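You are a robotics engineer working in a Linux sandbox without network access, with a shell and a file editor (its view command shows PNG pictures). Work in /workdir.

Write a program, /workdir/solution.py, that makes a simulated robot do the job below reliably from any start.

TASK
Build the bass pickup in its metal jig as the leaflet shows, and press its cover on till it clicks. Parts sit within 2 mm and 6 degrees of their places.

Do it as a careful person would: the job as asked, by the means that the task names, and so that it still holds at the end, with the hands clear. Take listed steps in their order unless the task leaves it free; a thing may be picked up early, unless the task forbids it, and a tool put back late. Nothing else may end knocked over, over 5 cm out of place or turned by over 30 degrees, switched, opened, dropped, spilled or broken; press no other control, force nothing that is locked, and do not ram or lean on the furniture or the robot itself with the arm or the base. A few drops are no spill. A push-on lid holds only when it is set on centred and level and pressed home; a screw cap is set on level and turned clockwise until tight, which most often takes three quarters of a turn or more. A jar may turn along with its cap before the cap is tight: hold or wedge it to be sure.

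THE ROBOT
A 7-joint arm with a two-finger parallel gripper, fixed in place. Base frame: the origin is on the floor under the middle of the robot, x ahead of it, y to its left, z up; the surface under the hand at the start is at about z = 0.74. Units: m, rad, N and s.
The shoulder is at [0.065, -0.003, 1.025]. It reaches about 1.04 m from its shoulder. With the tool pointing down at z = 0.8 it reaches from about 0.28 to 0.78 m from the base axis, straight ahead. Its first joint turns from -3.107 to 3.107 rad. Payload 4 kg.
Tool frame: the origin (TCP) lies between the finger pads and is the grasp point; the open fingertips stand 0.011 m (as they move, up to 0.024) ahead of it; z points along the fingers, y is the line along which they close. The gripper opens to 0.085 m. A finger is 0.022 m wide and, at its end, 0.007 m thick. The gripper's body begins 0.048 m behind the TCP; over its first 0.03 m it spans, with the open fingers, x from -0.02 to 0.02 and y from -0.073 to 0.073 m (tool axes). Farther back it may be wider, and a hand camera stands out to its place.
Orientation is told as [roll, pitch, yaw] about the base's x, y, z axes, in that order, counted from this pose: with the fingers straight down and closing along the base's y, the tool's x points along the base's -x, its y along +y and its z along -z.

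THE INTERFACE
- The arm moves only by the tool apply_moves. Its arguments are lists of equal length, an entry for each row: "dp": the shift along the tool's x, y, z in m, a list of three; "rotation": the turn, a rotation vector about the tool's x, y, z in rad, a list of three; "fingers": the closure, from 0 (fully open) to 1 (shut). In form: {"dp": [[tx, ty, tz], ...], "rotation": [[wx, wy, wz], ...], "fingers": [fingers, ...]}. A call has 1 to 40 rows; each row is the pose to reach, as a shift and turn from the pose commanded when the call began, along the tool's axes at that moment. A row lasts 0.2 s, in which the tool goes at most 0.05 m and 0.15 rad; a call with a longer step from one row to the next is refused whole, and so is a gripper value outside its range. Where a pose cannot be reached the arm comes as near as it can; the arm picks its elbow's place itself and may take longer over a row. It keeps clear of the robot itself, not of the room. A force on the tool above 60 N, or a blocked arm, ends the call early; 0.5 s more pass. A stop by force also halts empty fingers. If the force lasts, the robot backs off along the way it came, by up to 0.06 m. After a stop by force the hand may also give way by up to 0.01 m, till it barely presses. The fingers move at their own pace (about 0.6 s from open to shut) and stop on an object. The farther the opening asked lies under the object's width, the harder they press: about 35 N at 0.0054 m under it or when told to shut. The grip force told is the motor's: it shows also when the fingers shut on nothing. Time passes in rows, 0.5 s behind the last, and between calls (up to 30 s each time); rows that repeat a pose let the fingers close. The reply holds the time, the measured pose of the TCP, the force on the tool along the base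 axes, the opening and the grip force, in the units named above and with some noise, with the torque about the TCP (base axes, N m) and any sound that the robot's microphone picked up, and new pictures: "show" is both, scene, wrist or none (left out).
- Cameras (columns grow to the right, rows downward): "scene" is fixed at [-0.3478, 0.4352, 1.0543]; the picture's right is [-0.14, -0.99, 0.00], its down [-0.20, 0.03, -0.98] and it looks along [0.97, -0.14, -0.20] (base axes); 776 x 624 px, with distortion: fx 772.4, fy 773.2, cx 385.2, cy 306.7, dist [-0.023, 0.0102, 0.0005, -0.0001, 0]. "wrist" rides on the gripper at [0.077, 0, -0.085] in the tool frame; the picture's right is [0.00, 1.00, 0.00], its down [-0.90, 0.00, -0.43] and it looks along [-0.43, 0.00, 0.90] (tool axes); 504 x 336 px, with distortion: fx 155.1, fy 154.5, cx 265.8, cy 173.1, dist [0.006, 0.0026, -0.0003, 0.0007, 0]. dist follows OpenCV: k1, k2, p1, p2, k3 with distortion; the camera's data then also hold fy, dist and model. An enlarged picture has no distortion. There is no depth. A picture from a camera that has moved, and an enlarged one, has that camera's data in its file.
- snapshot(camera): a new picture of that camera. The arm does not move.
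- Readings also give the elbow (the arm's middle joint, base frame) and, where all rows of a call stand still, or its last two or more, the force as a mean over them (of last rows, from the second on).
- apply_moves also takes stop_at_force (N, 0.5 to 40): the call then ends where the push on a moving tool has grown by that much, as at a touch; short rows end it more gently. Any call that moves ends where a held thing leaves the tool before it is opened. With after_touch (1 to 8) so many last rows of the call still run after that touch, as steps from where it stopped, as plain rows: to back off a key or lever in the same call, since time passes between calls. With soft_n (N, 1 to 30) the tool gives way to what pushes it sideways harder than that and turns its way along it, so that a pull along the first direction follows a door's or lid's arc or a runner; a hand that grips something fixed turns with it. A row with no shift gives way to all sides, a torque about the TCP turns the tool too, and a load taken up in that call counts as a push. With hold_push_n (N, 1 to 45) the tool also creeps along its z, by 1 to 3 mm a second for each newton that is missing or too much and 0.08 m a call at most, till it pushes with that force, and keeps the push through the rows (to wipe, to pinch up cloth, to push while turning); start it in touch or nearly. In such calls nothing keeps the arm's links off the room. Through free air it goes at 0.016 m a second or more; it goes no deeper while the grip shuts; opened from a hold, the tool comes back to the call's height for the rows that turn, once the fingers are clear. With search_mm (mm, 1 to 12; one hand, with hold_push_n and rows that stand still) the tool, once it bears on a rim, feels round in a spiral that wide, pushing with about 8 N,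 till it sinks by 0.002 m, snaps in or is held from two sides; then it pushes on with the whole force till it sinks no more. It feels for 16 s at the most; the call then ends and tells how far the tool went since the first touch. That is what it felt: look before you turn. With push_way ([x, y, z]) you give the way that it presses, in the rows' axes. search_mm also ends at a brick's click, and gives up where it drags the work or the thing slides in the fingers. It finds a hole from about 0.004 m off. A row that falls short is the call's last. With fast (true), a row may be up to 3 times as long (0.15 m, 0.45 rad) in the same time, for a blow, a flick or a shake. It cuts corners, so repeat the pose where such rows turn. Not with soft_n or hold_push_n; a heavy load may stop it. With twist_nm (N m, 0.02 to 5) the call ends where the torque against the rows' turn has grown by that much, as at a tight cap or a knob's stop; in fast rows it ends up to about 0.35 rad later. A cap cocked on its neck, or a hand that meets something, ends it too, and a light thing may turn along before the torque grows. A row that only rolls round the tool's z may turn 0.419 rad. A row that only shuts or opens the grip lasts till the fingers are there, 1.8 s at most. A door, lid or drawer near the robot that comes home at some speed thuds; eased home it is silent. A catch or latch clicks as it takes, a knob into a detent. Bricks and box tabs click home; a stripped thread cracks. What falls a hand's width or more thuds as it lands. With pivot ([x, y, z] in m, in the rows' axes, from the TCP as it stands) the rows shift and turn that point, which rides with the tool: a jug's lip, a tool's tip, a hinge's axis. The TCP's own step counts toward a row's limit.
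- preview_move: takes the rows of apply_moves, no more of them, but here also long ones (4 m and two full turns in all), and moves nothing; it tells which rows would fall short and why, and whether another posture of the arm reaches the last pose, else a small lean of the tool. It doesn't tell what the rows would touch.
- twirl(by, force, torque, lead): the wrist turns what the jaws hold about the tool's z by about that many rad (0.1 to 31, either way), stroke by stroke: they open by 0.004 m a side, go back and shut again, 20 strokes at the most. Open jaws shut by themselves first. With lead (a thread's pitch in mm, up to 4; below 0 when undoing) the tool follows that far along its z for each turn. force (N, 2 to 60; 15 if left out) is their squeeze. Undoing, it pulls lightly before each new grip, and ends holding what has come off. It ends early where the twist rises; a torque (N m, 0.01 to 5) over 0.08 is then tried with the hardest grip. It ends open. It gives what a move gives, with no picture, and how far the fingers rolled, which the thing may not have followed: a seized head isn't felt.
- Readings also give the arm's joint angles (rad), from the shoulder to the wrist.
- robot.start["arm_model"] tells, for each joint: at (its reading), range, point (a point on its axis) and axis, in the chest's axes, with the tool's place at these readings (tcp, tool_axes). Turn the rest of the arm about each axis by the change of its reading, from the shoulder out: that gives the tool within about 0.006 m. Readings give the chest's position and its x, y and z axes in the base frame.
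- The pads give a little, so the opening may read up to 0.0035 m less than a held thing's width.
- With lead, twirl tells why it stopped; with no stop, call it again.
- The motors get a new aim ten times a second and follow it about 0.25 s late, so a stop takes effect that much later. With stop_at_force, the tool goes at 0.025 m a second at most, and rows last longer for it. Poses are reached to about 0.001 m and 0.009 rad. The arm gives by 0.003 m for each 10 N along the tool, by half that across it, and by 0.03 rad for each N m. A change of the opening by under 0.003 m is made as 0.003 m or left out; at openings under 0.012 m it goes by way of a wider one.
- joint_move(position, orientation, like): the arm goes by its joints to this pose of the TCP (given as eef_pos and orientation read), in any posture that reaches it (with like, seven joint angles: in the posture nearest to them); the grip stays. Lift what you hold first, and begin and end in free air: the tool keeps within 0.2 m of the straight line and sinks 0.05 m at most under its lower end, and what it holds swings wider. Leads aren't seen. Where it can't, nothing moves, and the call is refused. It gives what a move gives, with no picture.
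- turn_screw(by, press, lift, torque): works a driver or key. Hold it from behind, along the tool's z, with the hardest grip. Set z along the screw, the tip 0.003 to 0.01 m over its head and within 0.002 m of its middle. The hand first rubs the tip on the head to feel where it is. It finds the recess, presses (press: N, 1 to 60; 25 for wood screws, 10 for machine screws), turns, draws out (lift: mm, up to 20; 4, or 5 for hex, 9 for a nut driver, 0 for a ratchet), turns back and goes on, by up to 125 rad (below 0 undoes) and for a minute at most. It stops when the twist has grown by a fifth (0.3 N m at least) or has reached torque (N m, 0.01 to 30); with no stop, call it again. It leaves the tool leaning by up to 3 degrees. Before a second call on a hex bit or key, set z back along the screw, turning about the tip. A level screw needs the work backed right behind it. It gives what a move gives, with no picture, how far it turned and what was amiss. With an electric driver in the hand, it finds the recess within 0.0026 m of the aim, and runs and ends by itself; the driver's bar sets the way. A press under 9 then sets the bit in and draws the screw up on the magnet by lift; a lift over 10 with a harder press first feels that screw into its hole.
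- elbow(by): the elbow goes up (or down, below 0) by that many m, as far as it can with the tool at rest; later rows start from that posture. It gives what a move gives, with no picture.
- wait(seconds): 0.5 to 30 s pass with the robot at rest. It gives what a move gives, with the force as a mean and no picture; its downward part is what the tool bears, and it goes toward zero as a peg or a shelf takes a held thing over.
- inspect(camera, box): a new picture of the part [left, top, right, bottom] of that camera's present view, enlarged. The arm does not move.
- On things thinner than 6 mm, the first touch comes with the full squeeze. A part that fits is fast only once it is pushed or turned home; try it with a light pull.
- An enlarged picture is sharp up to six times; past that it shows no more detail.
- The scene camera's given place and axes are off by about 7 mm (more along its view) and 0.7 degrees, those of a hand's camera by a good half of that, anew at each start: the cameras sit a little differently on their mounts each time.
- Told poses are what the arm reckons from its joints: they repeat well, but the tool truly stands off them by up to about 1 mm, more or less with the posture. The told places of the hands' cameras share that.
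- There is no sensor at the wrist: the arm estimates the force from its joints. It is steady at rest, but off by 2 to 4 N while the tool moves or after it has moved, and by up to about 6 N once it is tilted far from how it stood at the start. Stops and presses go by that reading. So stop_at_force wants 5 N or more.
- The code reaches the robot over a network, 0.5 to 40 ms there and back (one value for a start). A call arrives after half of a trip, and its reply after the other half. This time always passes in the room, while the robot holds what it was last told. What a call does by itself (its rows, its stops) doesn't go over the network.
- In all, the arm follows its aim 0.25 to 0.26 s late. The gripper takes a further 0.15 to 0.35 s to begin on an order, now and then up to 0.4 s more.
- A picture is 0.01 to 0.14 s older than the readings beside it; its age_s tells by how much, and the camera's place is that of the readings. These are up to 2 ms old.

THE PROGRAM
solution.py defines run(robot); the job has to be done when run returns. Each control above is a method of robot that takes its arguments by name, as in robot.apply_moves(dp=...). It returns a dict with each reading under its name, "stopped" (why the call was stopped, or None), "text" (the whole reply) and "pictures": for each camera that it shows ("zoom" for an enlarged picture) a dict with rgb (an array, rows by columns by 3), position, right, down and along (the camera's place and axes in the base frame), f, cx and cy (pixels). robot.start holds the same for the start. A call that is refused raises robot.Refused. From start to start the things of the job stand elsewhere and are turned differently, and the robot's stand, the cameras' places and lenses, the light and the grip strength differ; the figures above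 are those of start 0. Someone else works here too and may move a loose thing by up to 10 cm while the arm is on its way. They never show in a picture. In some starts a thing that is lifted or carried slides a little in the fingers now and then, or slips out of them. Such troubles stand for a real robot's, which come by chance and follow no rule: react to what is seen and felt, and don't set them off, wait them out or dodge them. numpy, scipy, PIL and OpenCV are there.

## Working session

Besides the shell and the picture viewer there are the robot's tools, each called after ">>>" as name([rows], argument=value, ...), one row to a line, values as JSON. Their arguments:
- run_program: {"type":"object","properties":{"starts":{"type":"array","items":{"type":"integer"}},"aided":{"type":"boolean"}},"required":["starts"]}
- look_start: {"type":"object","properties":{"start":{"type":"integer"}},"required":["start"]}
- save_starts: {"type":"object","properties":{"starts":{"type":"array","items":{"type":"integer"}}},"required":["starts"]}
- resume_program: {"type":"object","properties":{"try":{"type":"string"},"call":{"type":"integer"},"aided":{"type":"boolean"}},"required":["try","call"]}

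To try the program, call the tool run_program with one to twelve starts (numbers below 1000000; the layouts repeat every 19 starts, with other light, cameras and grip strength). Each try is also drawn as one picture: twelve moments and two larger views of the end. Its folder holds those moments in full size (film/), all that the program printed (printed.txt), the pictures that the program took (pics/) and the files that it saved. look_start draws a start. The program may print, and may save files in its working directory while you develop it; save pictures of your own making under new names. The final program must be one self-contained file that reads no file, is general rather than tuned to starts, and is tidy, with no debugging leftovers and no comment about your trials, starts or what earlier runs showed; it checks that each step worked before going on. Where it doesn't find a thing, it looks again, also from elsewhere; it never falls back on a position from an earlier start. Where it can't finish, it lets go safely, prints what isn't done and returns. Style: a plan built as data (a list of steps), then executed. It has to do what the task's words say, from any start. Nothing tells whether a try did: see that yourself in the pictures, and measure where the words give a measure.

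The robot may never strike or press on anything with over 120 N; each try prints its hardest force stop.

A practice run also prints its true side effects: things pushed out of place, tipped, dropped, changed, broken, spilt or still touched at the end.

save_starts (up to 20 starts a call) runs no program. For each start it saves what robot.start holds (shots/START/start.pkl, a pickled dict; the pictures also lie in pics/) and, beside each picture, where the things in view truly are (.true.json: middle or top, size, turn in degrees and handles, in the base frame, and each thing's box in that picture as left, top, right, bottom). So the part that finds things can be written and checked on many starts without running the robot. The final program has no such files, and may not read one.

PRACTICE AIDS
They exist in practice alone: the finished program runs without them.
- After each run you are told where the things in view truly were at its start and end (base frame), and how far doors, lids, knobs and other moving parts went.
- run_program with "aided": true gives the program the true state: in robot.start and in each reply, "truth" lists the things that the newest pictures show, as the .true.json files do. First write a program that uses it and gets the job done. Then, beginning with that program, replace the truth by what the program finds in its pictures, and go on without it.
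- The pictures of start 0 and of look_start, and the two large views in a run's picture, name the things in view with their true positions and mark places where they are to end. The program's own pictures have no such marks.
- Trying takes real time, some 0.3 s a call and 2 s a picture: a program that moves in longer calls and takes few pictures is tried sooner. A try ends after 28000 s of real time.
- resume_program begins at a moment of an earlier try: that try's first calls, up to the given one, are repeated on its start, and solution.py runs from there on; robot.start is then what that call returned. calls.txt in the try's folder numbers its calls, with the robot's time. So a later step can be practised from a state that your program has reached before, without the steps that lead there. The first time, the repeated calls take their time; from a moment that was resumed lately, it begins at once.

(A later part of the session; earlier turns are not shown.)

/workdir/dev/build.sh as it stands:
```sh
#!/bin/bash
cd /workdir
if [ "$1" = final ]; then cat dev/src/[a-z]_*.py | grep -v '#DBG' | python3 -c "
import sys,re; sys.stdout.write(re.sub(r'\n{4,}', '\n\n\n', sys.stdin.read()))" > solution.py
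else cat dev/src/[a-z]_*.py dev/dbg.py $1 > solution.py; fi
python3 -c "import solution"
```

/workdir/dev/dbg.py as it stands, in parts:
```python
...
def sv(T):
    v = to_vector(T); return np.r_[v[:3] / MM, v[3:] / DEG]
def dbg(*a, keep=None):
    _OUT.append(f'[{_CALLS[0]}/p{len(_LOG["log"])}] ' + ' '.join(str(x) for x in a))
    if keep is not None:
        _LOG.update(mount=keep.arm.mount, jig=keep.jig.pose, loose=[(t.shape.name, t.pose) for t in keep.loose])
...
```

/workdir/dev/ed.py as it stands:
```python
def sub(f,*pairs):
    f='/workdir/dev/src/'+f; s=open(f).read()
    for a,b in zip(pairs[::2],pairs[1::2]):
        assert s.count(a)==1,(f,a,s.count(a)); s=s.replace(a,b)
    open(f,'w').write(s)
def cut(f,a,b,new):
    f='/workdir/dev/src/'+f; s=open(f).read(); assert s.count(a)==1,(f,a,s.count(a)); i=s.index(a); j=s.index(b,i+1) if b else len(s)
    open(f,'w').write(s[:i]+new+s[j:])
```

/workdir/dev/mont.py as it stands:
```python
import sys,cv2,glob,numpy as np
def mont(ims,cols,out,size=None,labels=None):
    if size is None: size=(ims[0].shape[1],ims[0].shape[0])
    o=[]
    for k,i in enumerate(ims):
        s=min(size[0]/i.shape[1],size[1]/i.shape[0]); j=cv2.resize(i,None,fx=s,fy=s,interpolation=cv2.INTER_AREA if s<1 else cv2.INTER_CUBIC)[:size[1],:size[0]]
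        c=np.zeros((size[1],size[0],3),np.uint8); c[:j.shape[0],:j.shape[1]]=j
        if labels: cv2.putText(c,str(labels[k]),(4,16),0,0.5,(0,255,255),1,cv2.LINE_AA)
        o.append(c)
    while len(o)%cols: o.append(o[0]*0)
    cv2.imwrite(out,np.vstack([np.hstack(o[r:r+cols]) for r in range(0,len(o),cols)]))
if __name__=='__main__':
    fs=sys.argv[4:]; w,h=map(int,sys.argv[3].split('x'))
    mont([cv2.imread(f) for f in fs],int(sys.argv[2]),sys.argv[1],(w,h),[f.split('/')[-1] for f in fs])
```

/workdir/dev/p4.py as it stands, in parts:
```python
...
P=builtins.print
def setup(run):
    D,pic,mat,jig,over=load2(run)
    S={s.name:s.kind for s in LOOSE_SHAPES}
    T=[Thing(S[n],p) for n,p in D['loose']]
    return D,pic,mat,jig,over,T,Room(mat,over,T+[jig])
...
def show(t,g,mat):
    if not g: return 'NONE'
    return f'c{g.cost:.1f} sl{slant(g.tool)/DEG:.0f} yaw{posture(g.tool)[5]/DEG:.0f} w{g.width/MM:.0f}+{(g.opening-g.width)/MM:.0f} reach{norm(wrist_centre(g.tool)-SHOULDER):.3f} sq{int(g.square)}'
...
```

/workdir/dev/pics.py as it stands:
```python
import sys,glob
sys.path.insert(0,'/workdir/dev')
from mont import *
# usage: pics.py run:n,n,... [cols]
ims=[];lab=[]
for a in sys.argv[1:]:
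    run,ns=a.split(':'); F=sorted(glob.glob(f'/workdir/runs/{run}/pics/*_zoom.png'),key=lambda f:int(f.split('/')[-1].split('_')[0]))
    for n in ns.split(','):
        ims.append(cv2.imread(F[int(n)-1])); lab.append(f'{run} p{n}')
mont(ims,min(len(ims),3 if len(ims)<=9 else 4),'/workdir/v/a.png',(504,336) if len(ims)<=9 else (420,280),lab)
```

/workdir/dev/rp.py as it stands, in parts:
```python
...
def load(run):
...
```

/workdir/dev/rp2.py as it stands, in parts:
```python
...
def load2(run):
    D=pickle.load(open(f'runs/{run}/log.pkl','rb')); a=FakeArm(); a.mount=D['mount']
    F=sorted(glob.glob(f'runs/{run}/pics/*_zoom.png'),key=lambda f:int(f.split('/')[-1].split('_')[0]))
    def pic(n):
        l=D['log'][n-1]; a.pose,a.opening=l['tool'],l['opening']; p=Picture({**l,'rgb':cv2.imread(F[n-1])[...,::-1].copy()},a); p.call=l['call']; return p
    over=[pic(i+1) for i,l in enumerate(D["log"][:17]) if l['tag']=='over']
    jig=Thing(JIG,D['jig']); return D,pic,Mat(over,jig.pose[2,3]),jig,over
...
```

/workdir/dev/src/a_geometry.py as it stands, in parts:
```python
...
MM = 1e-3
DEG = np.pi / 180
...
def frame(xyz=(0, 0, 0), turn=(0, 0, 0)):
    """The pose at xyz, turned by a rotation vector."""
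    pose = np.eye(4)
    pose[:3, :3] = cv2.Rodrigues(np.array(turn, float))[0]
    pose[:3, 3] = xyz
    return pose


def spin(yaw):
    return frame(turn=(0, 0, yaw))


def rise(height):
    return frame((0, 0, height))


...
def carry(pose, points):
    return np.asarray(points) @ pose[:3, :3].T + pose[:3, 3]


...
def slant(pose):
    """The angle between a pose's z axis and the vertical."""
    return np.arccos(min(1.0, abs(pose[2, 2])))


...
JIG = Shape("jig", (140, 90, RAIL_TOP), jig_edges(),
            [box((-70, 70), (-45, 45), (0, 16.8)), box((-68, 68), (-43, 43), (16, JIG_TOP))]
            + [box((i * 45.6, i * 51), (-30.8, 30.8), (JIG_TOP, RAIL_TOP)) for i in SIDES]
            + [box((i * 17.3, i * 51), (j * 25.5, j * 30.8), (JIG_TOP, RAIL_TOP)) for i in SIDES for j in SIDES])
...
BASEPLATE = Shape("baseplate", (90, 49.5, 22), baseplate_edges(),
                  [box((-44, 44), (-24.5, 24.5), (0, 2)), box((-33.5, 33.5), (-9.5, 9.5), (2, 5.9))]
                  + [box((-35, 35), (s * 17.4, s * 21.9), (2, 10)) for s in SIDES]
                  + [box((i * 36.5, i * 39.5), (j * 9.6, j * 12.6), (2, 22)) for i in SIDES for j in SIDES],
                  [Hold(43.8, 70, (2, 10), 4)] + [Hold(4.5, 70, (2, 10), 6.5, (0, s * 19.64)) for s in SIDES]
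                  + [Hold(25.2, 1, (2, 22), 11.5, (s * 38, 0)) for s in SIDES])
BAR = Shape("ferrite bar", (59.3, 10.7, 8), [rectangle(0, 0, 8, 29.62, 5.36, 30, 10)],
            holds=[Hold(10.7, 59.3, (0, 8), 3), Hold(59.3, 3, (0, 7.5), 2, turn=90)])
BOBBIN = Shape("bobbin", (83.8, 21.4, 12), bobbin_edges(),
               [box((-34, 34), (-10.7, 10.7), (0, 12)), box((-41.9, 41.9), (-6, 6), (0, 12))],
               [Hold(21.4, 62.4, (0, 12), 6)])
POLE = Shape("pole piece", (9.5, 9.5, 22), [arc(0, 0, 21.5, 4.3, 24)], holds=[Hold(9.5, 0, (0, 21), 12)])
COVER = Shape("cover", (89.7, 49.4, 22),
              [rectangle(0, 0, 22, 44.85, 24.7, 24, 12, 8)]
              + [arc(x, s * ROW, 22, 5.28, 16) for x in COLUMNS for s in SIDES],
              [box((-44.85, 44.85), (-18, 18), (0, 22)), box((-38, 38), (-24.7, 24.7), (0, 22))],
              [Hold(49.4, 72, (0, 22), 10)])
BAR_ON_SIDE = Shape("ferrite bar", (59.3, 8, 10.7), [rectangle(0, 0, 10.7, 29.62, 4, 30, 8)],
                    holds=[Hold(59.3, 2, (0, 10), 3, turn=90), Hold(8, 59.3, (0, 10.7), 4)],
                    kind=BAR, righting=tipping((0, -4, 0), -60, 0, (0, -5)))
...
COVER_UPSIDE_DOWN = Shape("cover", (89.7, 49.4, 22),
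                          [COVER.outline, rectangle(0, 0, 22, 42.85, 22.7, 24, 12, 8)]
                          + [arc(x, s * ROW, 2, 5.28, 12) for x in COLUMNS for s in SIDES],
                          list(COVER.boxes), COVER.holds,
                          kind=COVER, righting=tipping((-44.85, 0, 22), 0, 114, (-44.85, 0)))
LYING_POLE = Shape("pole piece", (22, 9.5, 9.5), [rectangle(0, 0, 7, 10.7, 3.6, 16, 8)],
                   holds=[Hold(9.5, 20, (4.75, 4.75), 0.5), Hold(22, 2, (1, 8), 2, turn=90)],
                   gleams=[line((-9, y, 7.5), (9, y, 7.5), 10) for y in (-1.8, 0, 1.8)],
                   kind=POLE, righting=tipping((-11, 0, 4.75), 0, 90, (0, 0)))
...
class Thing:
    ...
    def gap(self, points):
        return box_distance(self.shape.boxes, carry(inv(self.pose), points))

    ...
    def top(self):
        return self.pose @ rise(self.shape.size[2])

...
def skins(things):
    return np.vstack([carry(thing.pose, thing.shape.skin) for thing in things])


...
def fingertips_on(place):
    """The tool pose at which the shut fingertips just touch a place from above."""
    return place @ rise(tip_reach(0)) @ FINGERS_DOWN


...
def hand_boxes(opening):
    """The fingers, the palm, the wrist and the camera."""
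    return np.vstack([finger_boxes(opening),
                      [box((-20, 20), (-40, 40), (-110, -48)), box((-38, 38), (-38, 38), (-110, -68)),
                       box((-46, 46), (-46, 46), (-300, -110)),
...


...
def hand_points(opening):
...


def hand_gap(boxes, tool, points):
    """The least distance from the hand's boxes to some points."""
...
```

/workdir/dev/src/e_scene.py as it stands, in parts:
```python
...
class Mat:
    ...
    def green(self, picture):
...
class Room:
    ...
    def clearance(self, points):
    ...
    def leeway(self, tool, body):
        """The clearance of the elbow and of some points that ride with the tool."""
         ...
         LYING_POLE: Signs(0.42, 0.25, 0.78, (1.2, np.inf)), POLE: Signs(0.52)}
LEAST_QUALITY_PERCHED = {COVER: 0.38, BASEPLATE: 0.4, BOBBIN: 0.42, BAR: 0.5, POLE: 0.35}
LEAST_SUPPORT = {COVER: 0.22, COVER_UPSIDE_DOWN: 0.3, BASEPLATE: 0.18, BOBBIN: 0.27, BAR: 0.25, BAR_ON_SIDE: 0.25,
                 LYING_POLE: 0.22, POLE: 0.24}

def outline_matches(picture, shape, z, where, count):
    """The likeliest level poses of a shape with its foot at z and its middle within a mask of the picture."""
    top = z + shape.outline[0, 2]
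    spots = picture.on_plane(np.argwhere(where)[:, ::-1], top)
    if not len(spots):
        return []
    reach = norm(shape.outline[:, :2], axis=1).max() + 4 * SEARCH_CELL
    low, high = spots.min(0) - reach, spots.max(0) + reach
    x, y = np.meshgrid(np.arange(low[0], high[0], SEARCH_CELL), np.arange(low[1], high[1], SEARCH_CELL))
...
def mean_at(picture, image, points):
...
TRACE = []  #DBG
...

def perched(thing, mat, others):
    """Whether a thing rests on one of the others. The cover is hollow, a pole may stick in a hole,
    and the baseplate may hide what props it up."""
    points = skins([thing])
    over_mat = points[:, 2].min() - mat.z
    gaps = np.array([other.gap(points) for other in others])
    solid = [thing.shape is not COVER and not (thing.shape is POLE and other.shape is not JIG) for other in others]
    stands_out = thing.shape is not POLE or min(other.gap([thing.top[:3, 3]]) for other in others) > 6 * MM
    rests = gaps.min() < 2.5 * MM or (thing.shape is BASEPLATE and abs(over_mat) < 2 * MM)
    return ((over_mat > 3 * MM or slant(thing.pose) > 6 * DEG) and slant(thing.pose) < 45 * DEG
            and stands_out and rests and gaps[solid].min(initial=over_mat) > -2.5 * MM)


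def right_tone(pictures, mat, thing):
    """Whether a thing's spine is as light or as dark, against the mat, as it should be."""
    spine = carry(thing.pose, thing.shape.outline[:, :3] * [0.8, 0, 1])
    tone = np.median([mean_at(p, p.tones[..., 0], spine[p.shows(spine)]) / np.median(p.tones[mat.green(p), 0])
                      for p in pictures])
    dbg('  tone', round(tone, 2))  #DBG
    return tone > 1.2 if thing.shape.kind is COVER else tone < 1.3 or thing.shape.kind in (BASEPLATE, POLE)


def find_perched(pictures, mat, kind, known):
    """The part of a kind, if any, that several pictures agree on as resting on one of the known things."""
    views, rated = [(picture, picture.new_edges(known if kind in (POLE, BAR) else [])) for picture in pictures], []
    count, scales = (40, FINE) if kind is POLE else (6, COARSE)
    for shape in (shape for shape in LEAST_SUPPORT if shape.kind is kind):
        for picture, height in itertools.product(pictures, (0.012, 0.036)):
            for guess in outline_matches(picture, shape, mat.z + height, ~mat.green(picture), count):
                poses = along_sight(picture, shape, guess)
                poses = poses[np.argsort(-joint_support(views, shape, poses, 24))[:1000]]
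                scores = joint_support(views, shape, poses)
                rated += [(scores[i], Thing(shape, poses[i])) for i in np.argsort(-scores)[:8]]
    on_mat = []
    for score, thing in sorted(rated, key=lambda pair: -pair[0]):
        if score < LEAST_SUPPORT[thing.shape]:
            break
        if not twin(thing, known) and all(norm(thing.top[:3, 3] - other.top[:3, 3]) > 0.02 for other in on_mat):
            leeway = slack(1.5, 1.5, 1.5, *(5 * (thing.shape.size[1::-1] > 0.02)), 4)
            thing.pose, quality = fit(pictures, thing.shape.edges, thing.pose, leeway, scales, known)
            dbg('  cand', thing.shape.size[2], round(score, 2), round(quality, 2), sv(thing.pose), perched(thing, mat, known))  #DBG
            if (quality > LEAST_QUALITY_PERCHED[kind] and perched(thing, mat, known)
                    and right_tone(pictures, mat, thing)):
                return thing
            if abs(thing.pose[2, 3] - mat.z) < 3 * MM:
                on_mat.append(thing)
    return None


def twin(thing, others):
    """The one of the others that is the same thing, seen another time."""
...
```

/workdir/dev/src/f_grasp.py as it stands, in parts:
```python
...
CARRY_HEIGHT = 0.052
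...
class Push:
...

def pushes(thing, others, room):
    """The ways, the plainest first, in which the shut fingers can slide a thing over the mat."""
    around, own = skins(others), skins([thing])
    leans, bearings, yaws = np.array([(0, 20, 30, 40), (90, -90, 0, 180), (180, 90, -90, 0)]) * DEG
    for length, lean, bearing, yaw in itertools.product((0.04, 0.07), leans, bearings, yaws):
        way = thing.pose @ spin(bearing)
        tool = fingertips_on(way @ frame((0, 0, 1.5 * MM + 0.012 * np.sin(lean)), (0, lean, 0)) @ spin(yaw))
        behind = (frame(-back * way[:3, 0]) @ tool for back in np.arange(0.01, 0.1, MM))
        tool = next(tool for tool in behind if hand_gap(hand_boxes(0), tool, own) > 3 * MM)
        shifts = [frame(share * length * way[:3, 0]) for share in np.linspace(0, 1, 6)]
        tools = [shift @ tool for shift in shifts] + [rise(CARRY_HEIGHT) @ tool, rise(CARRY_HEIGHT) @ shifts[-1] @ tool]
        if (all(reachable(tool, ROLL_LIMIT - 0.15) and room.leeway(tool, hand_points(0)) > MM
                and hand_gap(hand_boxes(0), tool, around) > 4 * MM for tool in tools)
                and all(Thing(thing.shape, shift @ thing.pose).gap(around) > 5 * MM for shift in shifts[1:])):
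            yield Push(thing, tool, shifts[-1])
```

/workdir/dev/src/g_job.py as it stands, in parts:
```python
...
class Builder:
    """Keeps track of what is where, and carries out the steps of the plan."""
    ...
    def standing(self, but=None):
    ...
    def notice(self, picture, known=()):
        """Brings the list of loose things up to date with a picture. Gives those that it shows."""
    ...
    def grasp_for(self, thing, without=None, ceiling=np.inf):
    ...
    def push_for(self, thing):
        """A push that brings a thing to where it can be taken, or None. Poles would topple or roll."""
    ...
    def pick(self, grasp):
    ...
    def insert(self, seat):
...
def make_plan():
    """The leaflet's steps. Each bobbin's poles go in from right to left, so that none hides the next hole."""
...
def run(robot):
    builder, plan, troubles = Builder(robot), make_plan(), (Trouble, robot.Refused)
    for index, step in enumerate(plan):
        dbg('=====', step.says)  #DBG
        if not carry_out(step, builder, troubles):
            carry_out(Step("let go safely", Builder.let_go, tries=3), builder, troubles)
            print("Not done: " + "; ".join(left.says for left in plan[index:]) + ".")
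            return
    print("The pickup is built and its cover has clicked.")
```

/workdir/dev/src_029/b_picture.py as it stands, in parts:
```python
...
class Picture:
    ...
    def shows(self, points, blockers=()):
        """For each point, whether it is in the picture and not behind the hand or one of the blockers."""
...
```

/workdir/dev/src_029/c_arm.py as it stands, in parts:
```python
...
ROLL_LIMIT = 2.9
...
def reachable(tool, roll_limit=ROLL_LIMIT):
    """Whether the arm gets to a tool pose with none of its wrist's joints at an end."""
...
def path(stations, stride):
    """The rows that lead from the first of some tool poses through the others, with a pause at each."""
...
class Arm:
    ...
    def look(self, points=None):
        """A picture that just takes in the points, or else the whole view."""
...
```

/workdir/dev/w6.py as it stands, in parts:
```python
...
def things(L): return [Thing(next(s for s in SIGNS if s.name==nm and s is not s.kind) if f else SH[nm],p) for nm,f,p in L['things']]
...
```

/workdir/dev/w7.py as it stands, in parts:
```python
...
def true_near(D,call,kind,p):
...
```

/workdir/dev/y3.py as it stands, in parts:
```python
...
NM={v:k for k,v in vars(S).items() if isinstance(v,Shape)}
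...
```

```bash
cd /workdir && cat > dev/lg2.sh <<'E'
#!/bin/bash
grep "CHAOS\|retrieve\|PRINT T\|PRINT N\|aside\|Error\|look.*False\|look.*None\|pick.*cost [1-9][0-9]\|push\|   ! ${2:+\\|$2}" /workdir/runs/$1/dbg.txt | sed -E 's/Trying to set in//; s/([0-9])\.[0-9]*/\1/g; s/  +/ /g; s/\[ /[/g; s/-0/0/g' | cut -c1-${W:-110}
E
chmod +x dev/lg2.sh; for r in 46 50; do echo == $r; dev/lg2.sh 030_start$r | grep -v "left the"; done;
```

```text
== 46
[45/p25] ! stopped in row 12: the force on the tool changed by as much as was asked; the commanded pose now li
[118/p39] CHAOS the front bobbin [30 104 62 48 0 0]
[129/p42] retrieve bobbin [528 458 802 46 -18 -41] None
[139/p43] CHAOS the front bobbin [0 16 51 0 0 -6]
[148/p46] retrieve bobbin [444 416 791 0 0 -50] [444 416 780 0 0 129]
[155/p46] CHAOS the front bobbin [-39 92 65 57 0 0]
[165/p49] retrieve bobbin [470 499 804 54 -22 -40] None
[196/p54] CHAOS the cover [12 100 70 48 0 0 ]
[205/p57] retrieve cover [512 467 810 45 -19 -42] None
[214/p58] CHAOS the cover [3 20 51 0 0 5 ]
[223/p61] retrieve cover [449 418 791 0 0 -39] None
[226/p62] look cover [90 49 22] False [518 481 740 0 0 132] [0 0]
[226/p62] pick [70 0 36 0 -122 0 ] cost 24 open 61 slant 56
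[235/p62] aside [648 273 739 0 0 0] 2 [-2 -1 1]
[249/p63] CHAOS the cover [-42 77 72 53 0 0]
[259/p66] retrieve cover [457 490 811 50 -20 -41] None
[268/p67] CHAOS the cover [-6 4 51 0 0 -4]
[279/p70] retrieve cover [432 413 791 0 0 -49 ] [447 419 770 14 33 131]
[287/p70] aside [351 342 739 0 0 -44] 2 [2 0 4]
[319/p75] ! None snap 
[323/p75] PRINT The pickup is built and its cover has clicked.
== 50
[46/p25] ! stopped in row 12: the force on the tool changed by as much as was asked; the commanded pose now li
[117/p39] CHAOS the front bobbin [-48 -79 63 52 0 0]
[127/p42] retrieve bobbin [377 417 802 49 -20 -41] None
[137/p43] CHAOS the front bobbin [0 28 51 0 0 3]
[146/p46] retrieve bobbin [488 459 791 0 0 -41] None
[148/p47] look pole piece [10 10 22] True [514 522 739 0 0 57] None
[156/p50] retrieve pole piece [514 522 739 0 0 57] None
[166/p51] CHAOS the front bobbin [-20 -79 60 45 0 0]
[176/p54] retrieve bobbin [398 398 799 43 -17 -42] None
[207/p59] CHAOS the cover [13 93 72 53 0 0]
[217/p62] retrieve cover [543 496 811 50 -20 -41 ] None
[219/p63] look cover [90 22 49] False [523 474 740 0 0 133] [1 0]
[228/p63] aside [357 405 739 0 0 -44] 1 [0 -2 1]
[234/p64] pick [62 0 26 0 -122 0 ] cost 21 open 61 slant 56
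[244/p64] aside [344 334 739 0 0 -89] 2 [-2 -1 6]
[257/p65] CHAOS the cover [2 -22 51 0 0 6]
[266/p68] retrieve cover [453 422 790 0 0 -37] [376 371 746 0 15 127]
[266/p68] pick [58 0 13 0 -122 0 ] cost 13 open 61 slant 51
[272/p68] PRINT the cover: the fingers did not close on the cover.
[282/p71] retrieve cover [376 371 746 0 15 127] [376 374 743 -6 3 128]
[282/p71] pick [58 0 13 0 -122 0 ] cost 21 open 61 slant 50
[301/p74] retrieve cover [357 348 768 0 0 -89] None
[311/p75] CHAOS the cover [30 92 75 56 0 0]
[321/p78] retrieve cover [554 483 814 53 -22 -40] None
[323/p79] look cover [90 22 49] False [538 460 739 0 0 133] [0 0]
[331/p79] aside [357 405 739 0 0 -44] 1 [0 -2 2]
[337/p80] pick [63 0 25 0 -122 0 ] cost 21 open 61 slant 56
[347/p80] aside [344 334 739 0 0 -89] 2 [-1 -1 6]
[360/p81] CHAOS the cover [-8 -23 51 0 0 1]
[370/p84] retrieve cover [445 429 790 0 0 -42] None
[383/p94] look cover [90 49 22] True [383 357 738 0 0 134 ] None
[383/p94] PRINT the cover: no cover is where the hand can take it.
[391/p97] retrieve cover [536 289 738 0 0 45] None
[397/p100] retrieve cover [468 440 739 0 0 -44] None
[410/p110] pick [0 0 31 0 -180 0 ] cost 25 open 61 slant 0
[426/p113] retrieve cover [300 404 769 0 0 -44] None
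[428/p114] pick [58 0 13 0 -122 0 ] cost 15 open 61 slant 56
[437/p114] aside [301 376 739 0 0 -179] 2 [0 0 5]
[470/p119] ! None snap 
[475/p119] PRINT The pickup is built and its cover has clicked.
```

```bash
cd /workdir && dev/lg2.sh 030_start44 "shut" | grep -A22 "CHAOS the cover"; echo; dev/lg2.sh 030_start38 | head -16
```

```text
[284/p68] CHAOS the cover [31 82 73 54 0 0]
[285/p68] PRINT the cover: the cover left the fingers.
[294/p71] retrieve cover [513 370 813 51 -21 -41] [505 369 758 -6 -6 127]
[294/p71] pick [0 0 31 0 -180 0 ] cost 28 open 61 slant 7
[299/p71] shut 0 [0 1 0] [0 0 0 0 0 0]
[300/p71] PRINT the cover: the fingers did not close on the cover.
[309/p74] retrieve cover [505 369 758 -6 -6 127] [504 369 760 -7 -9 127 ]
[309/p74] pick [0 0 31 0 -180 0 ] cost 28 open 61 slant 10
[313/p74] shut 0 [0 0 -1] [0 0 0 0 0 0]
[314/p74] PRINT the cover: the fingers did not close on the cover.
[324/p77] retrieve cover [504 369 760 -7 -9 127 ] [505 369 760 -6 -10 127]
[324/p77] pick [-25 0 31 0 180 0 ] cost 29 open 61 slant 10
[329/p77] shut 0 [0 0 0] [0 0 0 0 0 0]
[330/p77] PRINT the cover: the fingers did not close on the cover.
[339/p80] retrieve cover [505 369 760 -6 -10 127] [505 369 758 0 -21 126]
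[339/p80] pick [25 0 31 0 180 0 ] cost 29 open 61 slant 17
[343/p80] shut 0 [0 0 0] [0 0 0 0 0 0]
[344/p80] PRINT the cover: the fingers did not close on the cover.
[352/p83] retrieve cover [505 369 758 0 -21 126] [505 369 760 -2 -19 127]
[352/p83] pick [12 0 31 0 180 0 ] cost 31 open 61 slant 15
[357/p83] shut 0 [1 0 0] [0 0 0 0 0 0]
[358/p83] PRINT the cover: the fingers did not close on the cover.
[367/p86] retrieve cover [505 369 760 -2 -19 127] [506 370 760 -10 -8 123]

[46/p25] ! stopped in row 12: the force on the tool changed by as much as was asked; the commanded pose now li
[117/p39] CHAOS the front bobbin [-46 -100 60 46 0 0]
[118/p39] PRINT the front bobbin: the bobbin left the fingers.
[127/p42] retrieve bobbin [400 437 800 43 -18 -42] None
[130/p43] look bobbin [84 12 21] False [386 422 740 0 0 132] [3 0]
[138/p43] aside [408 455 739 0 0 -44] 1 [-2 1 0]
[144/p44] pick [0 -1 31 0 179 18] cost 12 open 33 slant 12
[152/p44] aside [408 455 739 0 0 -44] 1 [0 1 2]
[165/p45] CHAOS the front bobbin [2 -11 51 0 0 -7]
[166/p45] PRINT the front bobbin: the bobbin left the fingers.
[168/p46] PRINT the front bobbin: the front bobbin is not seen in its seat.
[176/p49] retrieve bobbin [496 468 768 0 0 -44] None
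[178/p50] look pole piece [22 10 10] False [443 393 739 0 0 39] [0 0]
[178/p50] pick [4 0 35 0 -138 0 ] cost 16 open 16 slant 48
[186/p50] aside [394 356 739 0 0 -89] 1 [1 1 4]
[204/p60] PRINT the front bobbin: no bobbin is where the hand can take it.
```

```bash
cd /workdir && cat > dev/y6.py <<'E'
from w6 import *
D=pickle.load(open('runs/030_start44/log.pkl','rb')); last=None
for c,tr in D['truth']:
    tr=tr['things'] if isinstance(tr,dict) else tr
    for t in tr:
        if 'leaflet' in t['name'] and t['centre']!=last: last=t['centre']; P(c,last,[(x['centre'],x.get('tilt')) for x in tr if 'cover' in x['name']])
E
python3 dev/y6.py; python3 dev/pics.py 030_start44:69,70,71 030_start38:47,48,49; python3 - <<'E'
import cv2
im=cv2.imread('/workdir/v/a.png'); cv2.imwrite('/workdir/v/a.png',cv2.resize(im,None,fx=.85,fy=.85,interpolation=cv2.INTER_AREA))
E
```

```text
0 [0.558, 0.517, 0.873] [([0.385, 0.122, 0.751], 0)]
285 [0.558, 0.518, 0.873] [([0.505, 0.369, 0.751], 0)]
357 [0.561, 0.52, 0.873] [([0.512, 0.374, 0.751], 0)]
```

View /workdir/v/a.png

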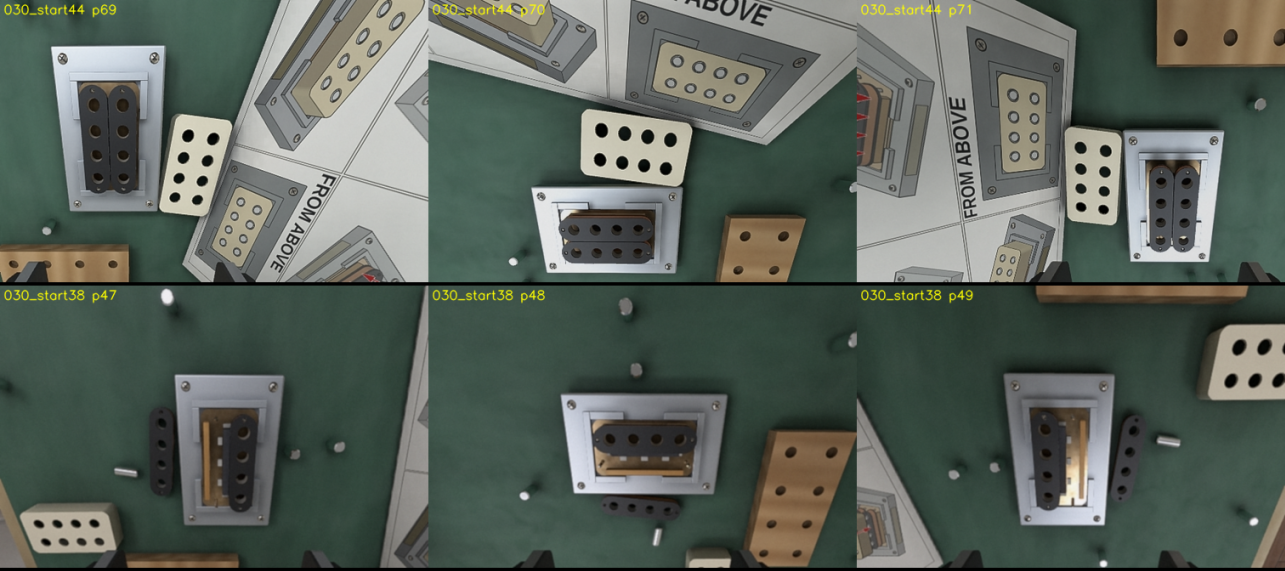

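```bash
cd /workdir && cat > dev/y7.py <<'E'
from y3 import *
import time
def mk(run,n,extra=()):
    D,pic,mat,jig,over,T,room=setup(run); known=things(D['log'][n-1])
    b=Builder.__new__(Builder); b.mat,b.room,b.failed=mat,room,[]; b.may_have_fallen={COVER,BOBBIN,POLE,BAR}
    b.built={'the jig':jig,**{i:k for i,k in enumerate(known) if k.pose[2,3]>mat.z+.005}}; b.loose=[k for k in known if k.pose[2,3]<mat.z+.005 and k.shape is not JIG]
    k=next(i for i,k in b.built.items() if k.shape is BASEPLATE); b.built['the baseplate']=b.built.pop(k)
    return b,pic,mat,jig
if __name__=='__main__':
  for run,n,kind in (('030_start38',49,BOBBIN),('030_start44',71,COVER)):
    b,pic,mat,jig=mk(run,n); b.seat=make_plan()[-3 if kind is COVER else 4].arguments[0]
    for k in (n-2,n-1,n):
        S.TRACE.clear(); b.notice(pic(k)); P(k,[(np.round(t[2:8],2).tolist(),bool(t[8])) for t in S.TRACE if t[-1] is kind and t[2]>.35][:2])
    b.loose=[t for t in b.loose if t.shape is not LYING_POLE]
    for t in b.loose:
        if t.shape.kind is kind:
            t0=time.time(); P(NM[t.shape],sv(inv(jig.pose)@t.pose),'gap',round(t.gap(skins(b.standing(but=t)))*1e3,1),show(t,b.grasp_for(t),mat),round(time.time()-t0))
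            ps=list(pushes(t,b.standing(but=t),b.room)); P(len(ps),{tuple(sv(inv(jig.pose)@p.shift@jig.pose)[:2].round()) for p in ps}); p=b.push_for(t); P(p and sv(inv(jig.pose)@p.shift@jig.pose),round(time.time()-t0))
    S._OUT.clear(); t=find_perched([pic(n-2),pic(n-1),pic(n)],mat,kind,things(pickle.load(open(f'runs/{run}/log.pkl','rb'))['log'][n-1])); P(t and NM[t.shape]); [P(o) for o in S._OUT[:3]]
E
dev/build.sh; python3 dev/y7.py | sed 's/np.float64//g'
```

```text
47 [([0.56, 0.0, 1.0, 1.0, 0.97, 0.61], True)]
48 [([0.66, 0.0, 1.0, 1.0, 0.99, 0.62], True)]
49 [([0.69, 0.0, 0.99, 1.0, 1.13, 0.8], True)]
BOBBIN [ -3.14 -63.54   0.66   0.     0.   173.93] gap 4.4 c29.5 sl20 yaw-51 w21+6 reach0.473 sq0 18
0 set()
None 29
None
[0/p0]   cand 0.012 0.49 0.62 [456.77 433.24 740.24   1.52   0.52 128.83] False
[0/p0]   cand 0.012 0.29 0.26 [481.09 453.32 747.21  -5.65 -15.81 134.31] False
[0/p0]   cand 0.012 0.28 0.27 [480.67 453.69 747.21  -5.69 -15.33 134.41] False
69 [([0.8, 0.0, 0.57, 1.0, 1.74, 0.91], True)]
70 [([0.86, 0.0, 0.64, 1.0, 1.86, 0.92], True)]
71 [([0.84, 0.0, 0.61, 1.0, 1.81, 0.92], True)]
COVER [ 26.03  74.75   0.64   0.    -0.   173.02] gap 0.9 c31.7 sl9 yaw-52 w49+12 reach0.565 sq0 33
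0 set()
None 59
COVER_UPSIDE_DOWN
[0/p0]   cand 0.022 0.63 0.81 [505.02 369.17 740.21  -0.11  -0.31 128.01] False
[0/p0]   cand 0.022 0.47 0.45 [505.15 369.3  758.85  -6.35  -6.65 127.78] True
[0/p0]   tone 1.58
```

```bash
cd /workdir && python3 - <<'E'
import sys; sys.path.insert(0,'dev')
from ed import *
sub('e_scene.py','''        if not twin(thing, known) and all(norm(thing.top[:3, 3] - other.top[:3, 3]) > 0.02 for other in on_mat):''',
'''        if not twin(thing, known + on_mat) and all(norm((thing.top - other.top)[:3, 3]) > 0.02 for other in on_mat):''')
cut('f_grasp.py','def pushes(',None,'''def pushes(thing, others, room):
    """The ways, the plainest first, in which the shut fingers can slide a thing over the mat.

    It may slide along what it is next to, but no nearer to that."""
    around, own = skins(others), skins([thing])

    def gaps(shift):
        return np.array([Thing(thing.shape, shift @ thing.pose).gap(around), room.clearance(carry(shift, own))])

    least_gaps = np.minimum(5 * MM, gaps(frame()) - MM)
    leans, yaws = np.array([(0, 20, 30, 40), (180, 90, -90, 0)]) * DEG
    bearings = np.array([90, -90, 0, 180, 8, -8, 172, -172]) * DEG
    for length, lean, bearing, yaw in itertools.product((0.04, 0.07, 0.1), leans, bearings, yaws):
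        way = thing.pose @ spin(bearing)
        shifts = [frame(share * length * way[:3, 0]) for share in np.linspace(0, 1, 6)]
        if not all((gaps(shift) > least_gaps).all() for shift in shifts[1:]):
            continue
        tool = fingertips_on(way @ frame((0, 0, 1.5 * MM + 0.012 * np.sin(lean)), (0, lean, 0)) @ spin(yaw))
        behind = (frame(-back * way[:3, 0]) @ tool for back in np.arange(0.01, 0.1, MM))
        tool = next(tool for tool in behind if hand_gap(hand_boxes(0), tool, own) > 3 * MM)
        tools = [shift @ tool for shift in shifts] + [rise(CARRY_HEIGHT) @ tool, rise(CARRY_HEIGHT) @ shifts[-1] @ tool]
        if all(reachable(tool, ROLL_LIMIT - 0.15) and room.leeway(tool, hand_points(0)) > MM
               and hand_gap(hand_boxes(0), tool, around) > 3 * MM for tool in tools):
            yield Push(thing, tool, shifts[-1])
''')
E
dev/build.sh; python3 dev/y7.py | sed 's/np.float64//g' | grep -v "^[0-9][0-9] \[\|cand"
```

```text
BOBBIN [ -3.14 -63.54   0.66   0.     0.   173.93] gap 4.4 c29.5 sl20 yaw-51 w21+6 reach0.473 sq0 15
18 {((-70.0), (-2.0)), ((-40.0), (-1.0))}Traceback (most recent call last):
  File "/workdir/dev/y7.py", line 18, in <module>
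    ps=list(pushes(t,b.standing(but=t),b.room)); P(len(ps),{tuple(sv(inv(jig.pose)@p.shift@jig.pose)[:2].round()) for p in ps}); p=b.push_for(t); P(p and sv(inv(jig.pose)@p.shift@jig.pose),round(time.time()-t0))
                                                                                                                                   ~~~~~~~~~~^^^
  File "/workdir/solution.py", line 1460, in push_for
    and best_grasp(moved, others, self.room, heading(self.jig.pose), [], self.serves, 15)):
        ~~~~~~~~~~^^^^^^^^^^^^^^^^^^^^^^^^^^^^^^^^^^^^^^^^^^^^^^^^^^^^^^^^^^^^^^^^^^^^^^^
  File "/workdir/solution.py", line 1193, in best_grasp
    grasp.cost += REGRASPING * (square and not serves(grasp))
                                               ~~~~~~^^^^^^^
  File "/workdir/solution.py", line 1465, in serves
    return grasp.shape is not self.seat.shape or self.release_height(grasp) is not None
                                                 ~~~~~~~~~~~~~~~~~~~^^^^^^^
  File "/workdir/solution.py", line 1619, in release_height
    if grasp.square and slant(tool) < 14 * DEG and self.leeway([tool, rise(0.03) @ tool]) > 0:
                                                   ~~~~~~~~~~~^^^^^^^^^^^^^^^^^^^^^^^^^^^
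  File "/workdir/solution.py", line 1324, in leeway
    body = self.body()
  File "/workdir/solution.py", line 1312, in body
    if not self.held:
           ^^^^^^^^^
AttributeError: 'Builder' object has no attribute 'held'
```

```bash
cd /workdir && sed -i 's/b.may_have_fallen=/b.held=None; b.arm=FakeArm(); b.arm.asked=.085; b.may_have_fallen=/' dev/y7.py && python3 dev/y7.py | sed 's/np.float64//g' | grep -v "^[0-9][0-9] \[\|cand"
```

```text
BOBBIN [ -3.14 -63.54   0.66   0.     0.   173.93] gap 4.4 c29.5 sl20 yaw-51 w21+6 reach0.473 sq0 17
18 {((-70.0), (-2.0)), ((-40.0), (-1.0))}
[-69.96  -2.36   0.     0.     0.    -0.  ] 100
None
COVER [ 26.03  74.75   0.64   0.    -0.   173.02] gap 0.9 c31.7 sl9 yaw-52 w49+12 reach0.565 sq0 30Traceback (most recent call last):
  File "/workdir/solution.py", line 1218, in pushes
    tool = next(tool for tool in behind if hand_gap(hand_boxes(0), tool, own) > 3 * MM)
StopIteration

The above exception was the direct cause of the following exception:

Traceback (most recent call last):
  File "/workdir/dev/y7.py", line 18, in <module>
    ps=list(pushes(t,b.standing(but=t),b.room)); P(len(ps),{tuple(sv(inv(jig.pose)@p.shift@jig.pose)[:2].round()) for p in ps}); p=b.push_for(t); P(p and sv(inv(jig.pose)@p.shift@jig.pose),round(time.time()-t0))
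RuntimeError: generator raised StopIteration
```

```bash
cd /workdir && python3 - <<'E'
import sys; sys.path.insert(0,'dev')
from ed import *
sub('f_grasp.py','''        tool = next(tool for tool in behind if hand_gap(hand_boxes(0), tool, own) > 3 * MM)
''','''        tool = next((tool for tool in behind if hand_gap(hand_boxes(0), tool, own) > 3 * MM), None)
        if tool is None:
            continue
''')
sub('g_job.py','(Trouble, robot.Refused)','(Trouble, robot.Refused, ValueError)')
E
dev/build.sh; sed -i "s/in (('030_start38',49,BOBBIN),/in (/; s/('030_start44',71,COVER)):/('030_start44',71,COVER),):/" dev/y7.py;  python3 dev/y7.py | sed 's/np.float64//g' | grep -v "^[0-9][0-9] \[\|cand"; grep -n "next(" dev/src/*.py | cut -c1-150
```

```text
COVER [ 26.03  74.75   0.64   0.    -0.   173.02] gap 0.9 c31.7 sl9 yaw-52 w49+12 reach0.565 sq0 36
0 set()
None 58
COVER_UPSIDE_DOWN
[0/p0]   tone 0.96
dev/src/e_scene.py:349:    return next((other for other in others if other.shape.kind is thing.shape.kind
dev/src/f_grasp.py:135:        tool = next((tool for tool in behind if hand_gap(hand_boxes(0), tool, own) > 3 * MM), None)
dev/src/g_job.py:254:        return next(filter(None, itertools.chain(map(self.grasp_for, in_the_way), map(self.push_for, parts))), None)
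```

```bash
cd /workdir && grep -v "cand\|travel\|tone" runs/030_start50/dbg.txt | sed -n '/266\/p68. retrieve/,/301\/p74/p;/370\/p84. retrieve/,/428\/p114. pick/p' | sed -E 's/([0-9]\.[0-9])[0-9]*/\1/g; s/  +/ /g' | cut -c1-130; python3 dev/pics.py 030_start50:66,68,69,82,84,94;  python3 - <<'E'
import cv2
im=cv2.imread('/workdir/v/a.png'); cv2.imwrite('/workdir/v/a.png',cv2.resize(im,None,fx=.75,fy=.75,interpolation=cv2.INTER_AREA))
E
```

```text
[266/p68] retrieve cover [453.8 422.9 790.5 0.0 0.0 -37.4] [376.4 371.8 746.0 -0.5 15.9 127.1]
[266/p68] pick [ 58.8 0. 13.6 0. -122. -0. ] cost 13.3 open 61 slant 51
[271/p68] shut 52.9 [ 1.3 -0.3 -0.1] [-0.4 -0.0 -0. 0.0 0.2 -0.1 ]
[272/p68] PRINT Trying to set in the cover: the fingers did not close on the cover.
[282/p71] retrieve cover [376.4 371.8 746.0 -0.5 15.9 127.1] [376.7 374.5 743.6 -6.8 3.2 128.8]
[282/p71] pick [ 58.8 -0. 13.6 0. -122. 0. ] cost 21.9 open 61 slant 50
[287/p71] shut 49.1 [ 1.2 0.4 -1.8] [-0.1 -0.3 -0.3 0.2 -0.2 -0.0]
[292/p71] ! stopped in row 1: the held thing left the tool; the commanded pose is now the measured one None 
[292/p71] PRINT Trying to set in the cover: the cover left the fingers.
[301/p74] retrieve cover [357.7 348.5 768.1 -0.0 0.0 -89.7] None
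[370/p84] retrieve cover [445.9 429.5 790.7 0.1 -0.1 -42.5] None
[383/p94] look cover [90. 49. 22.] True [383.4 357.2 738.9 0. -0. 134. ] None
[383/p94] PRINT Trying to set in the cover: no cover is where the hand can take it.
[391/p97] retrieve cover [536.0 289.0 738.8 0. 0. 45.1] None
[397/p100] retrieve cover [468.1 440.2 739.2 0. 0. -44.8] None
[410/p110] look cover [90. 49. 22.] True [309.9 401.8 738.5 -0. -0. 126.7] [ 5.7 10.9]
[410/p110] pick [ 0. 0. 31.2 -0. -180. -0. ] cost 25.1 open 61 slant 0
[414/p110] shut 49.1 [-0.4 0. 0.9] [ 0.5 -0.1 -0.3 0.1 -0.1 -0.1]
[417/p110] ! stopped in row 3: the held thing left the tool; the commanded pose is now the measured one None 
[417/p110] PRINT Trying to set in the cover: the cover left the fingers.
[426/p113] retrieve cover [300.8 404.6 769.4 -0.1 -0.0 -44.6] None
[428/p114] look cover [90. 49. 22.] True [302.3 401.6 740.5 0. -0. 135.3] [ 2.7 -0.5]
[428/p114] pick [ 58.8 -0. 13.6 0. -122. -0. ] cost 15.0 open 61 slant 56
```

View /workdir/v/a.png

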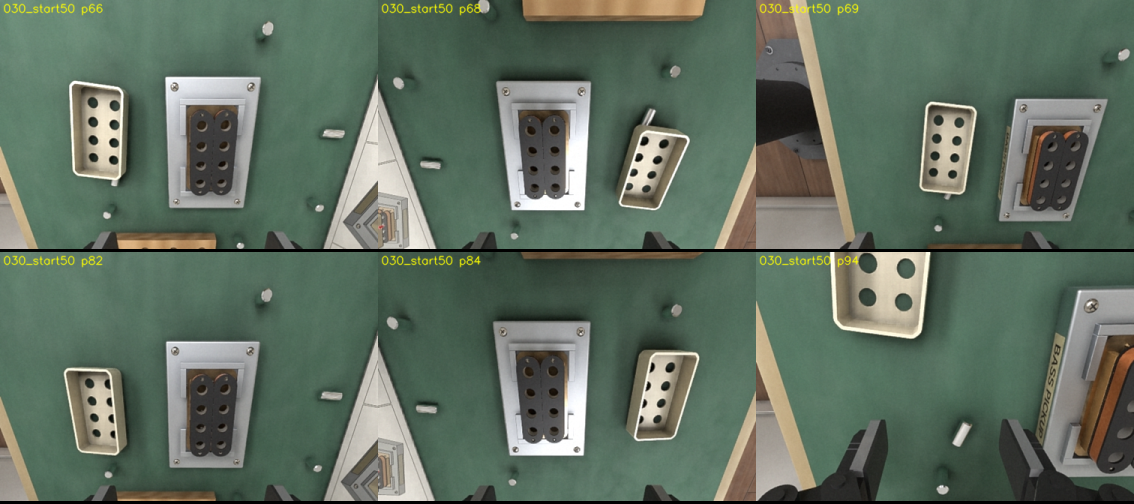

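```bash
cd /workdir && python3 - <<'E'
import sys; sys.path.insert(0,'dev')
from ed import *
cut('e_scene.py','LEAST_QUALITY_PERCHED = {','def outline_matches','''# For a part that rests on something: the least rough support and the least quality that it must have.
PERCHED = {COVER: (0.22, 0.38), COVER_UPSIDE_DOWN: (0.35, 0.55), BASEPLATE: (0.18, 0.4), BOBBIN: (0.27, 0.45),
           BAR: (0.25, 0.5), BAR_ON_SIDE: (0.25, 0.5), LYING_POLE: (0.22, 0.35), POLE: (0.24, 0.35)}


''')
sub('e_scene.py','for shape in LEAST_SUPPORT if','for shape in PERCHED if',
'''        if score < LEAST_SUPPORT[thing.shape]:
            break
        if not twin(thing, known + on_mat) and all(norm((thing.top - other.top)[:3, 3]) > 0.02 for other in on_mat):
''','''        least_support, least_quality = PERCHED[thing.shape]
        if (score > least_support and not twin(thing, known + on_mat)
                and all(norm((thing.top - other.top)[:3, 3]) > 0.02 for other in on_mat)):
''','''            if (quality > LEAST_QUALITY_PERCHED[kind] and perched(thing, mat, known)
                    and right_tone(pictures, mat, thing)):
''','''            if quality > least_quality and perched(thing, mat, known) and right_tone(pictures, mat, thing):
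''')
E
dev/build.sh; cat > dev/y8.py <<'E'
from w7 import *
for a in sys.argv[1:]:
    run,n,kind=a.split(':'); n=int(n); D,pic,mat,jig,over=load2(run); kind=getattr(S,kind); S._OUT.clear()
    t=find_perched([pic(n-2),pic(n-1),pic(n)],mat,kind,things(D['log'][n-1])); c=[o for o in S._OUT if 'cand' in o]
    P(a,t and (t.shape is kind,c[-1].split()[3:5],sv(t.pose).round().tolist(),true_near(D,D['log'][n-1]['call'],kind,carry(t.pose,[0,0,t.shape.size[2]/2]))),len(c),flush=True)
E
(OMP_NUM_THREADS=1 python3 dev/y8.py 030_start44:71:COVER 030_start44:80:COVER 030_start50:68:COVER 030_start50:71:COVER 030_start50:84:COVER 023_start14:28:BASEPLATE 023_start13:36:BASEPLATE 029_start38:101:COVER 023_start4:28:BASEPLATE > v/a.txt &  OMP_NUM_THREADS=1 python3 dev/y8.py 024_start35:48:BOBBIN 024_start35:66:BOBBIN 029_start50:107:BOBBIN 029_start50:143:BOBBIN 029_start48:72:BOBBIN 029_start48:90:BOBBIN 024_start36:107:BOBBIN 024_start36:89:BOBBIN 021_start4:46:BOBBIN 023_start4:105:COVER 029_start44:96:COVER > v/b.txt; wait); cat v/a.txt v/b.txt
```

```text
030_start44:71:COVER None 139
030_start44:80:COVER None 135
030_start50:68:COVER None 116
030_start50:71:COVER (False, ['0.76', '0.79'], [377.0, 375.0, 744.0, -7.0, 3.0, 129.0], np.float64(1.5)) 1
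030_start50:84:COVER None 82
023_start14:28:BASEPLATE None 196
023_start13:36:BASEPLATE None 63
029_start38:101:COVER (True, ['0.63', '0.56'], [469.0, 431.0, 753.0, -12.0, -33.0, 131.0], np.float64(1.9)) 1
023_start4:28:BASEPLATE None 14
024_start35:48:BOBBIN None 25
024_start35:66:BOBBIN None 33
029_start50:107:BOBBIN None 32
029_start50:143:BOBBIN None 18
029_start48:72:BOBBIN None 19
029_start48:90:BOBBIN None 22
024_start36:107:BOBBIN None 21
024_start36:89:BOBBIN None 22
021_start4:46:BOBBIN (True, ['0.44', '0.5'], [434.0, 395.0, 771.0, -21.0, -31.0, 129.0], np.float64(1.0)) 1
023_start4:105:COVER None 137
029_start44:96:COVER None 75
```

```bash
cd /workdir && cat > dev/y9.py <<'E'
from w7 import *
for a in sys.argv[1:]:
    run,n,kind=a.split(':'); n=int(n); D,pic,mat,jig,over=load2(run); kind=getattr(S,kind); S._OUT.clear(); known=things(D['log'][n-1])
    t=find_perched([pic(n-2),pic(n-1),pic(n)],mat,kind,known); c=[o for o in S._OUT if 'cand' in o]
    tr=next((tr for cc,tr in D['truth'] if cc>D['log'][n-1]['call'])); tr=tr['things'] if isinstance(tr,dict) else tr
    P(a,[(x['centre'],x.get('tilt'),x['yaw']) for x in tr if kind.name in x['name']],[k.shape.name[:4] for k in known if k.shape.kind is kind])
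    for o in c[:2]: P(o)
    import re; v=np.array(re.findall(r'\[([^\]]*)\]',c[0])[1].split(),float); T=Thing(kind,frame(v[:3]*MM,v[3:]*DEG)); P(round((skins([T])[:,2].min()-mat.z)*1e3,1),round(slant(T.pose)/DEG),[(k.shape.name[:4],round(k.gap(skins([T]))*1e3,1)) for k in known if k.gap(skins([T]))<.01])
E
python3 dev/y9.py 023_start14:28:BASEPLATE 030_start50:68:COVER 030_start50:84:COVER | sed 's/np.float64//g; s/  */ /g'
```

```text
023_start14:28:BASEPLATE [([0.315, 0.415, 0.758], 18, 133.0)] []
[0/p0] cand 0.022 0.55 0.68 [318.01 416.88 748.32 -9.12 -21.27 131.93] False
[0/p0] cand 0.022 0.54 0.68 [318.01 416.88 748.29 -9.12 -21.26 131.93] False
0.8 18 [('jig', (4.1)), ('pole', (-4.3))]
030_start50:68:COVER [([0.376, 0.373, 0.756], 174, -52.0)] []
[0/p0] cand 0.022 0.72 0.66 [376.53 371.76 744.51 -7.27 2.94 127.89] True
[0/p0] cand 0.022 0.71 0.66 [376.51 371.75 744.48 -7.26 2.96 127.88] True
0.2 6 [('pole', (0.4))]
030_start50:84:COVER [([0.383, 0.356, 0.757], 171, -46.0)] []
[0/p0] cand 0.022 0.63 0.58 [384.64 355.66 745.23 -7.55 -8.48 133.95] True
[0/p0] cand 0.022 0.62 0.57 [384.66 355.72 745.33 -7.71 -8.49 134. ] True
0.4 9 [('pole', (-0.4))]
```

```bash
cd /workdir && python3 - <<'E'
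import sys; sys.path.insert(0,'dev')
from ed import *
cut('e_scene.py','def perched(','def find_perched','''def perched(thing, mat, others):
    """Whether a thing rests on one of the others, without being sunk into it.

    The cover is hollow, a pole may stick in a hole, and a wide part may have toppled the pole that it hides."""
    points, is_pole = skins([thing]), thing.shape.kind is POLE
    over_mat = points[:, 2].min() - mat.z
    gaps = np.array([other.gap(points) for other in others])
    solid = [other.shape is JIG if thing.shape is POLE else thing.shape is not COVER
             and (is_pole or other.shape is not POLE) for other in others]
    stands_out = thing.shape is not POLE or min(other.gap([thing.top[:3, 3]]) for other in others) > 6 * MM
    rests = gaps.min() < 2.5 * MM or (thing.shape.size[1] > 0.04 and abs(over_mat) < 2 * MM)
    return ((over_mat > 3 * MM or slant(thing.pose) > 6 * DEG) and slant(thing.pose) < 45 * DEG
            and stands_out and rests and gaps[solid].min(initial=over_mat) > -2.5 * MM)


def right_tone(pictures, mat, thing):
    """Whether a thing's spine is as light or as dark, against the mat, as it should be."""
    spine = carry(thing.pose, thing.shape.outline[:, :3] * [0.8, 0, 1])
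    tone = np.median([mean_at(p, p.tones[..., 0], spine[p.shows(spine)]) / np.median(p.tones[mat.green(p), 0])
                      for p in pictures])
    dbg('  tone', round(tone, 2))  #DBG
    return tone < 1.3 if thing.shape.kind in (BAR, BOBBIN) else tone > {COVER: 1.2, COVER_UPSIDE_DOWN: 1}.get(thing.shape, 0)


''')
E
dev/build.sh; sed -i "s/,len(c),flush=True)/,len(c),[o.split()[-1] for o in S._OUT if 'tone' in o][:3],flush=True)/" dev/y8.py;  (OMP_NUM_THREADS=1 python3 dev/y8.py 030_start44:71:COVER  030_start50:68:COVER 030_start50:84:COVER  023_start14:28:BASEPLATE  > v/a.txt &  OMP_NUM_THREADS=1 python3 dev/y8.py 023_start13:36:BASEPLATE  023_start4:28:BASEPLATE 023_start4:105:COVER 029_start44:96:COVER > v/b.txt; wait); cat v/a.txt v/b.txt
```

```text
030_start44:71:COVER None 139 ['0.96', '1.01', '1.01']
030_start50:68:COVER (False, ['0.72', '0.66'], [377.0, 372.0, 745.0, -7.0, 3.0, 128.0], np.float64(0.7)) 1 ['1.0']
030_start50:84:COVER (False, ['0.63', '0.58'], [385.0, 356.0, 745.0, -8.0, -8.0, 134.0], np.float64(1.4)) 1 ['1.1']
023_start14:28:BASEPLATE (True, ['0.55', '0.68'], [318.0, 417.0, 748.0, -9.0, -21.0, 132.0], np.float64(1.0)) 1 ['1.21']
023_start13:36:BASEPLATE None 63 []
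023_start4:28:BASEPLATE None 14 []
023_start4:105:COVER None 137 ['0.83', '0.82', '0.78']
029_start44:96:COVER None 75 ['0.82', '0.81', '0.85']
```

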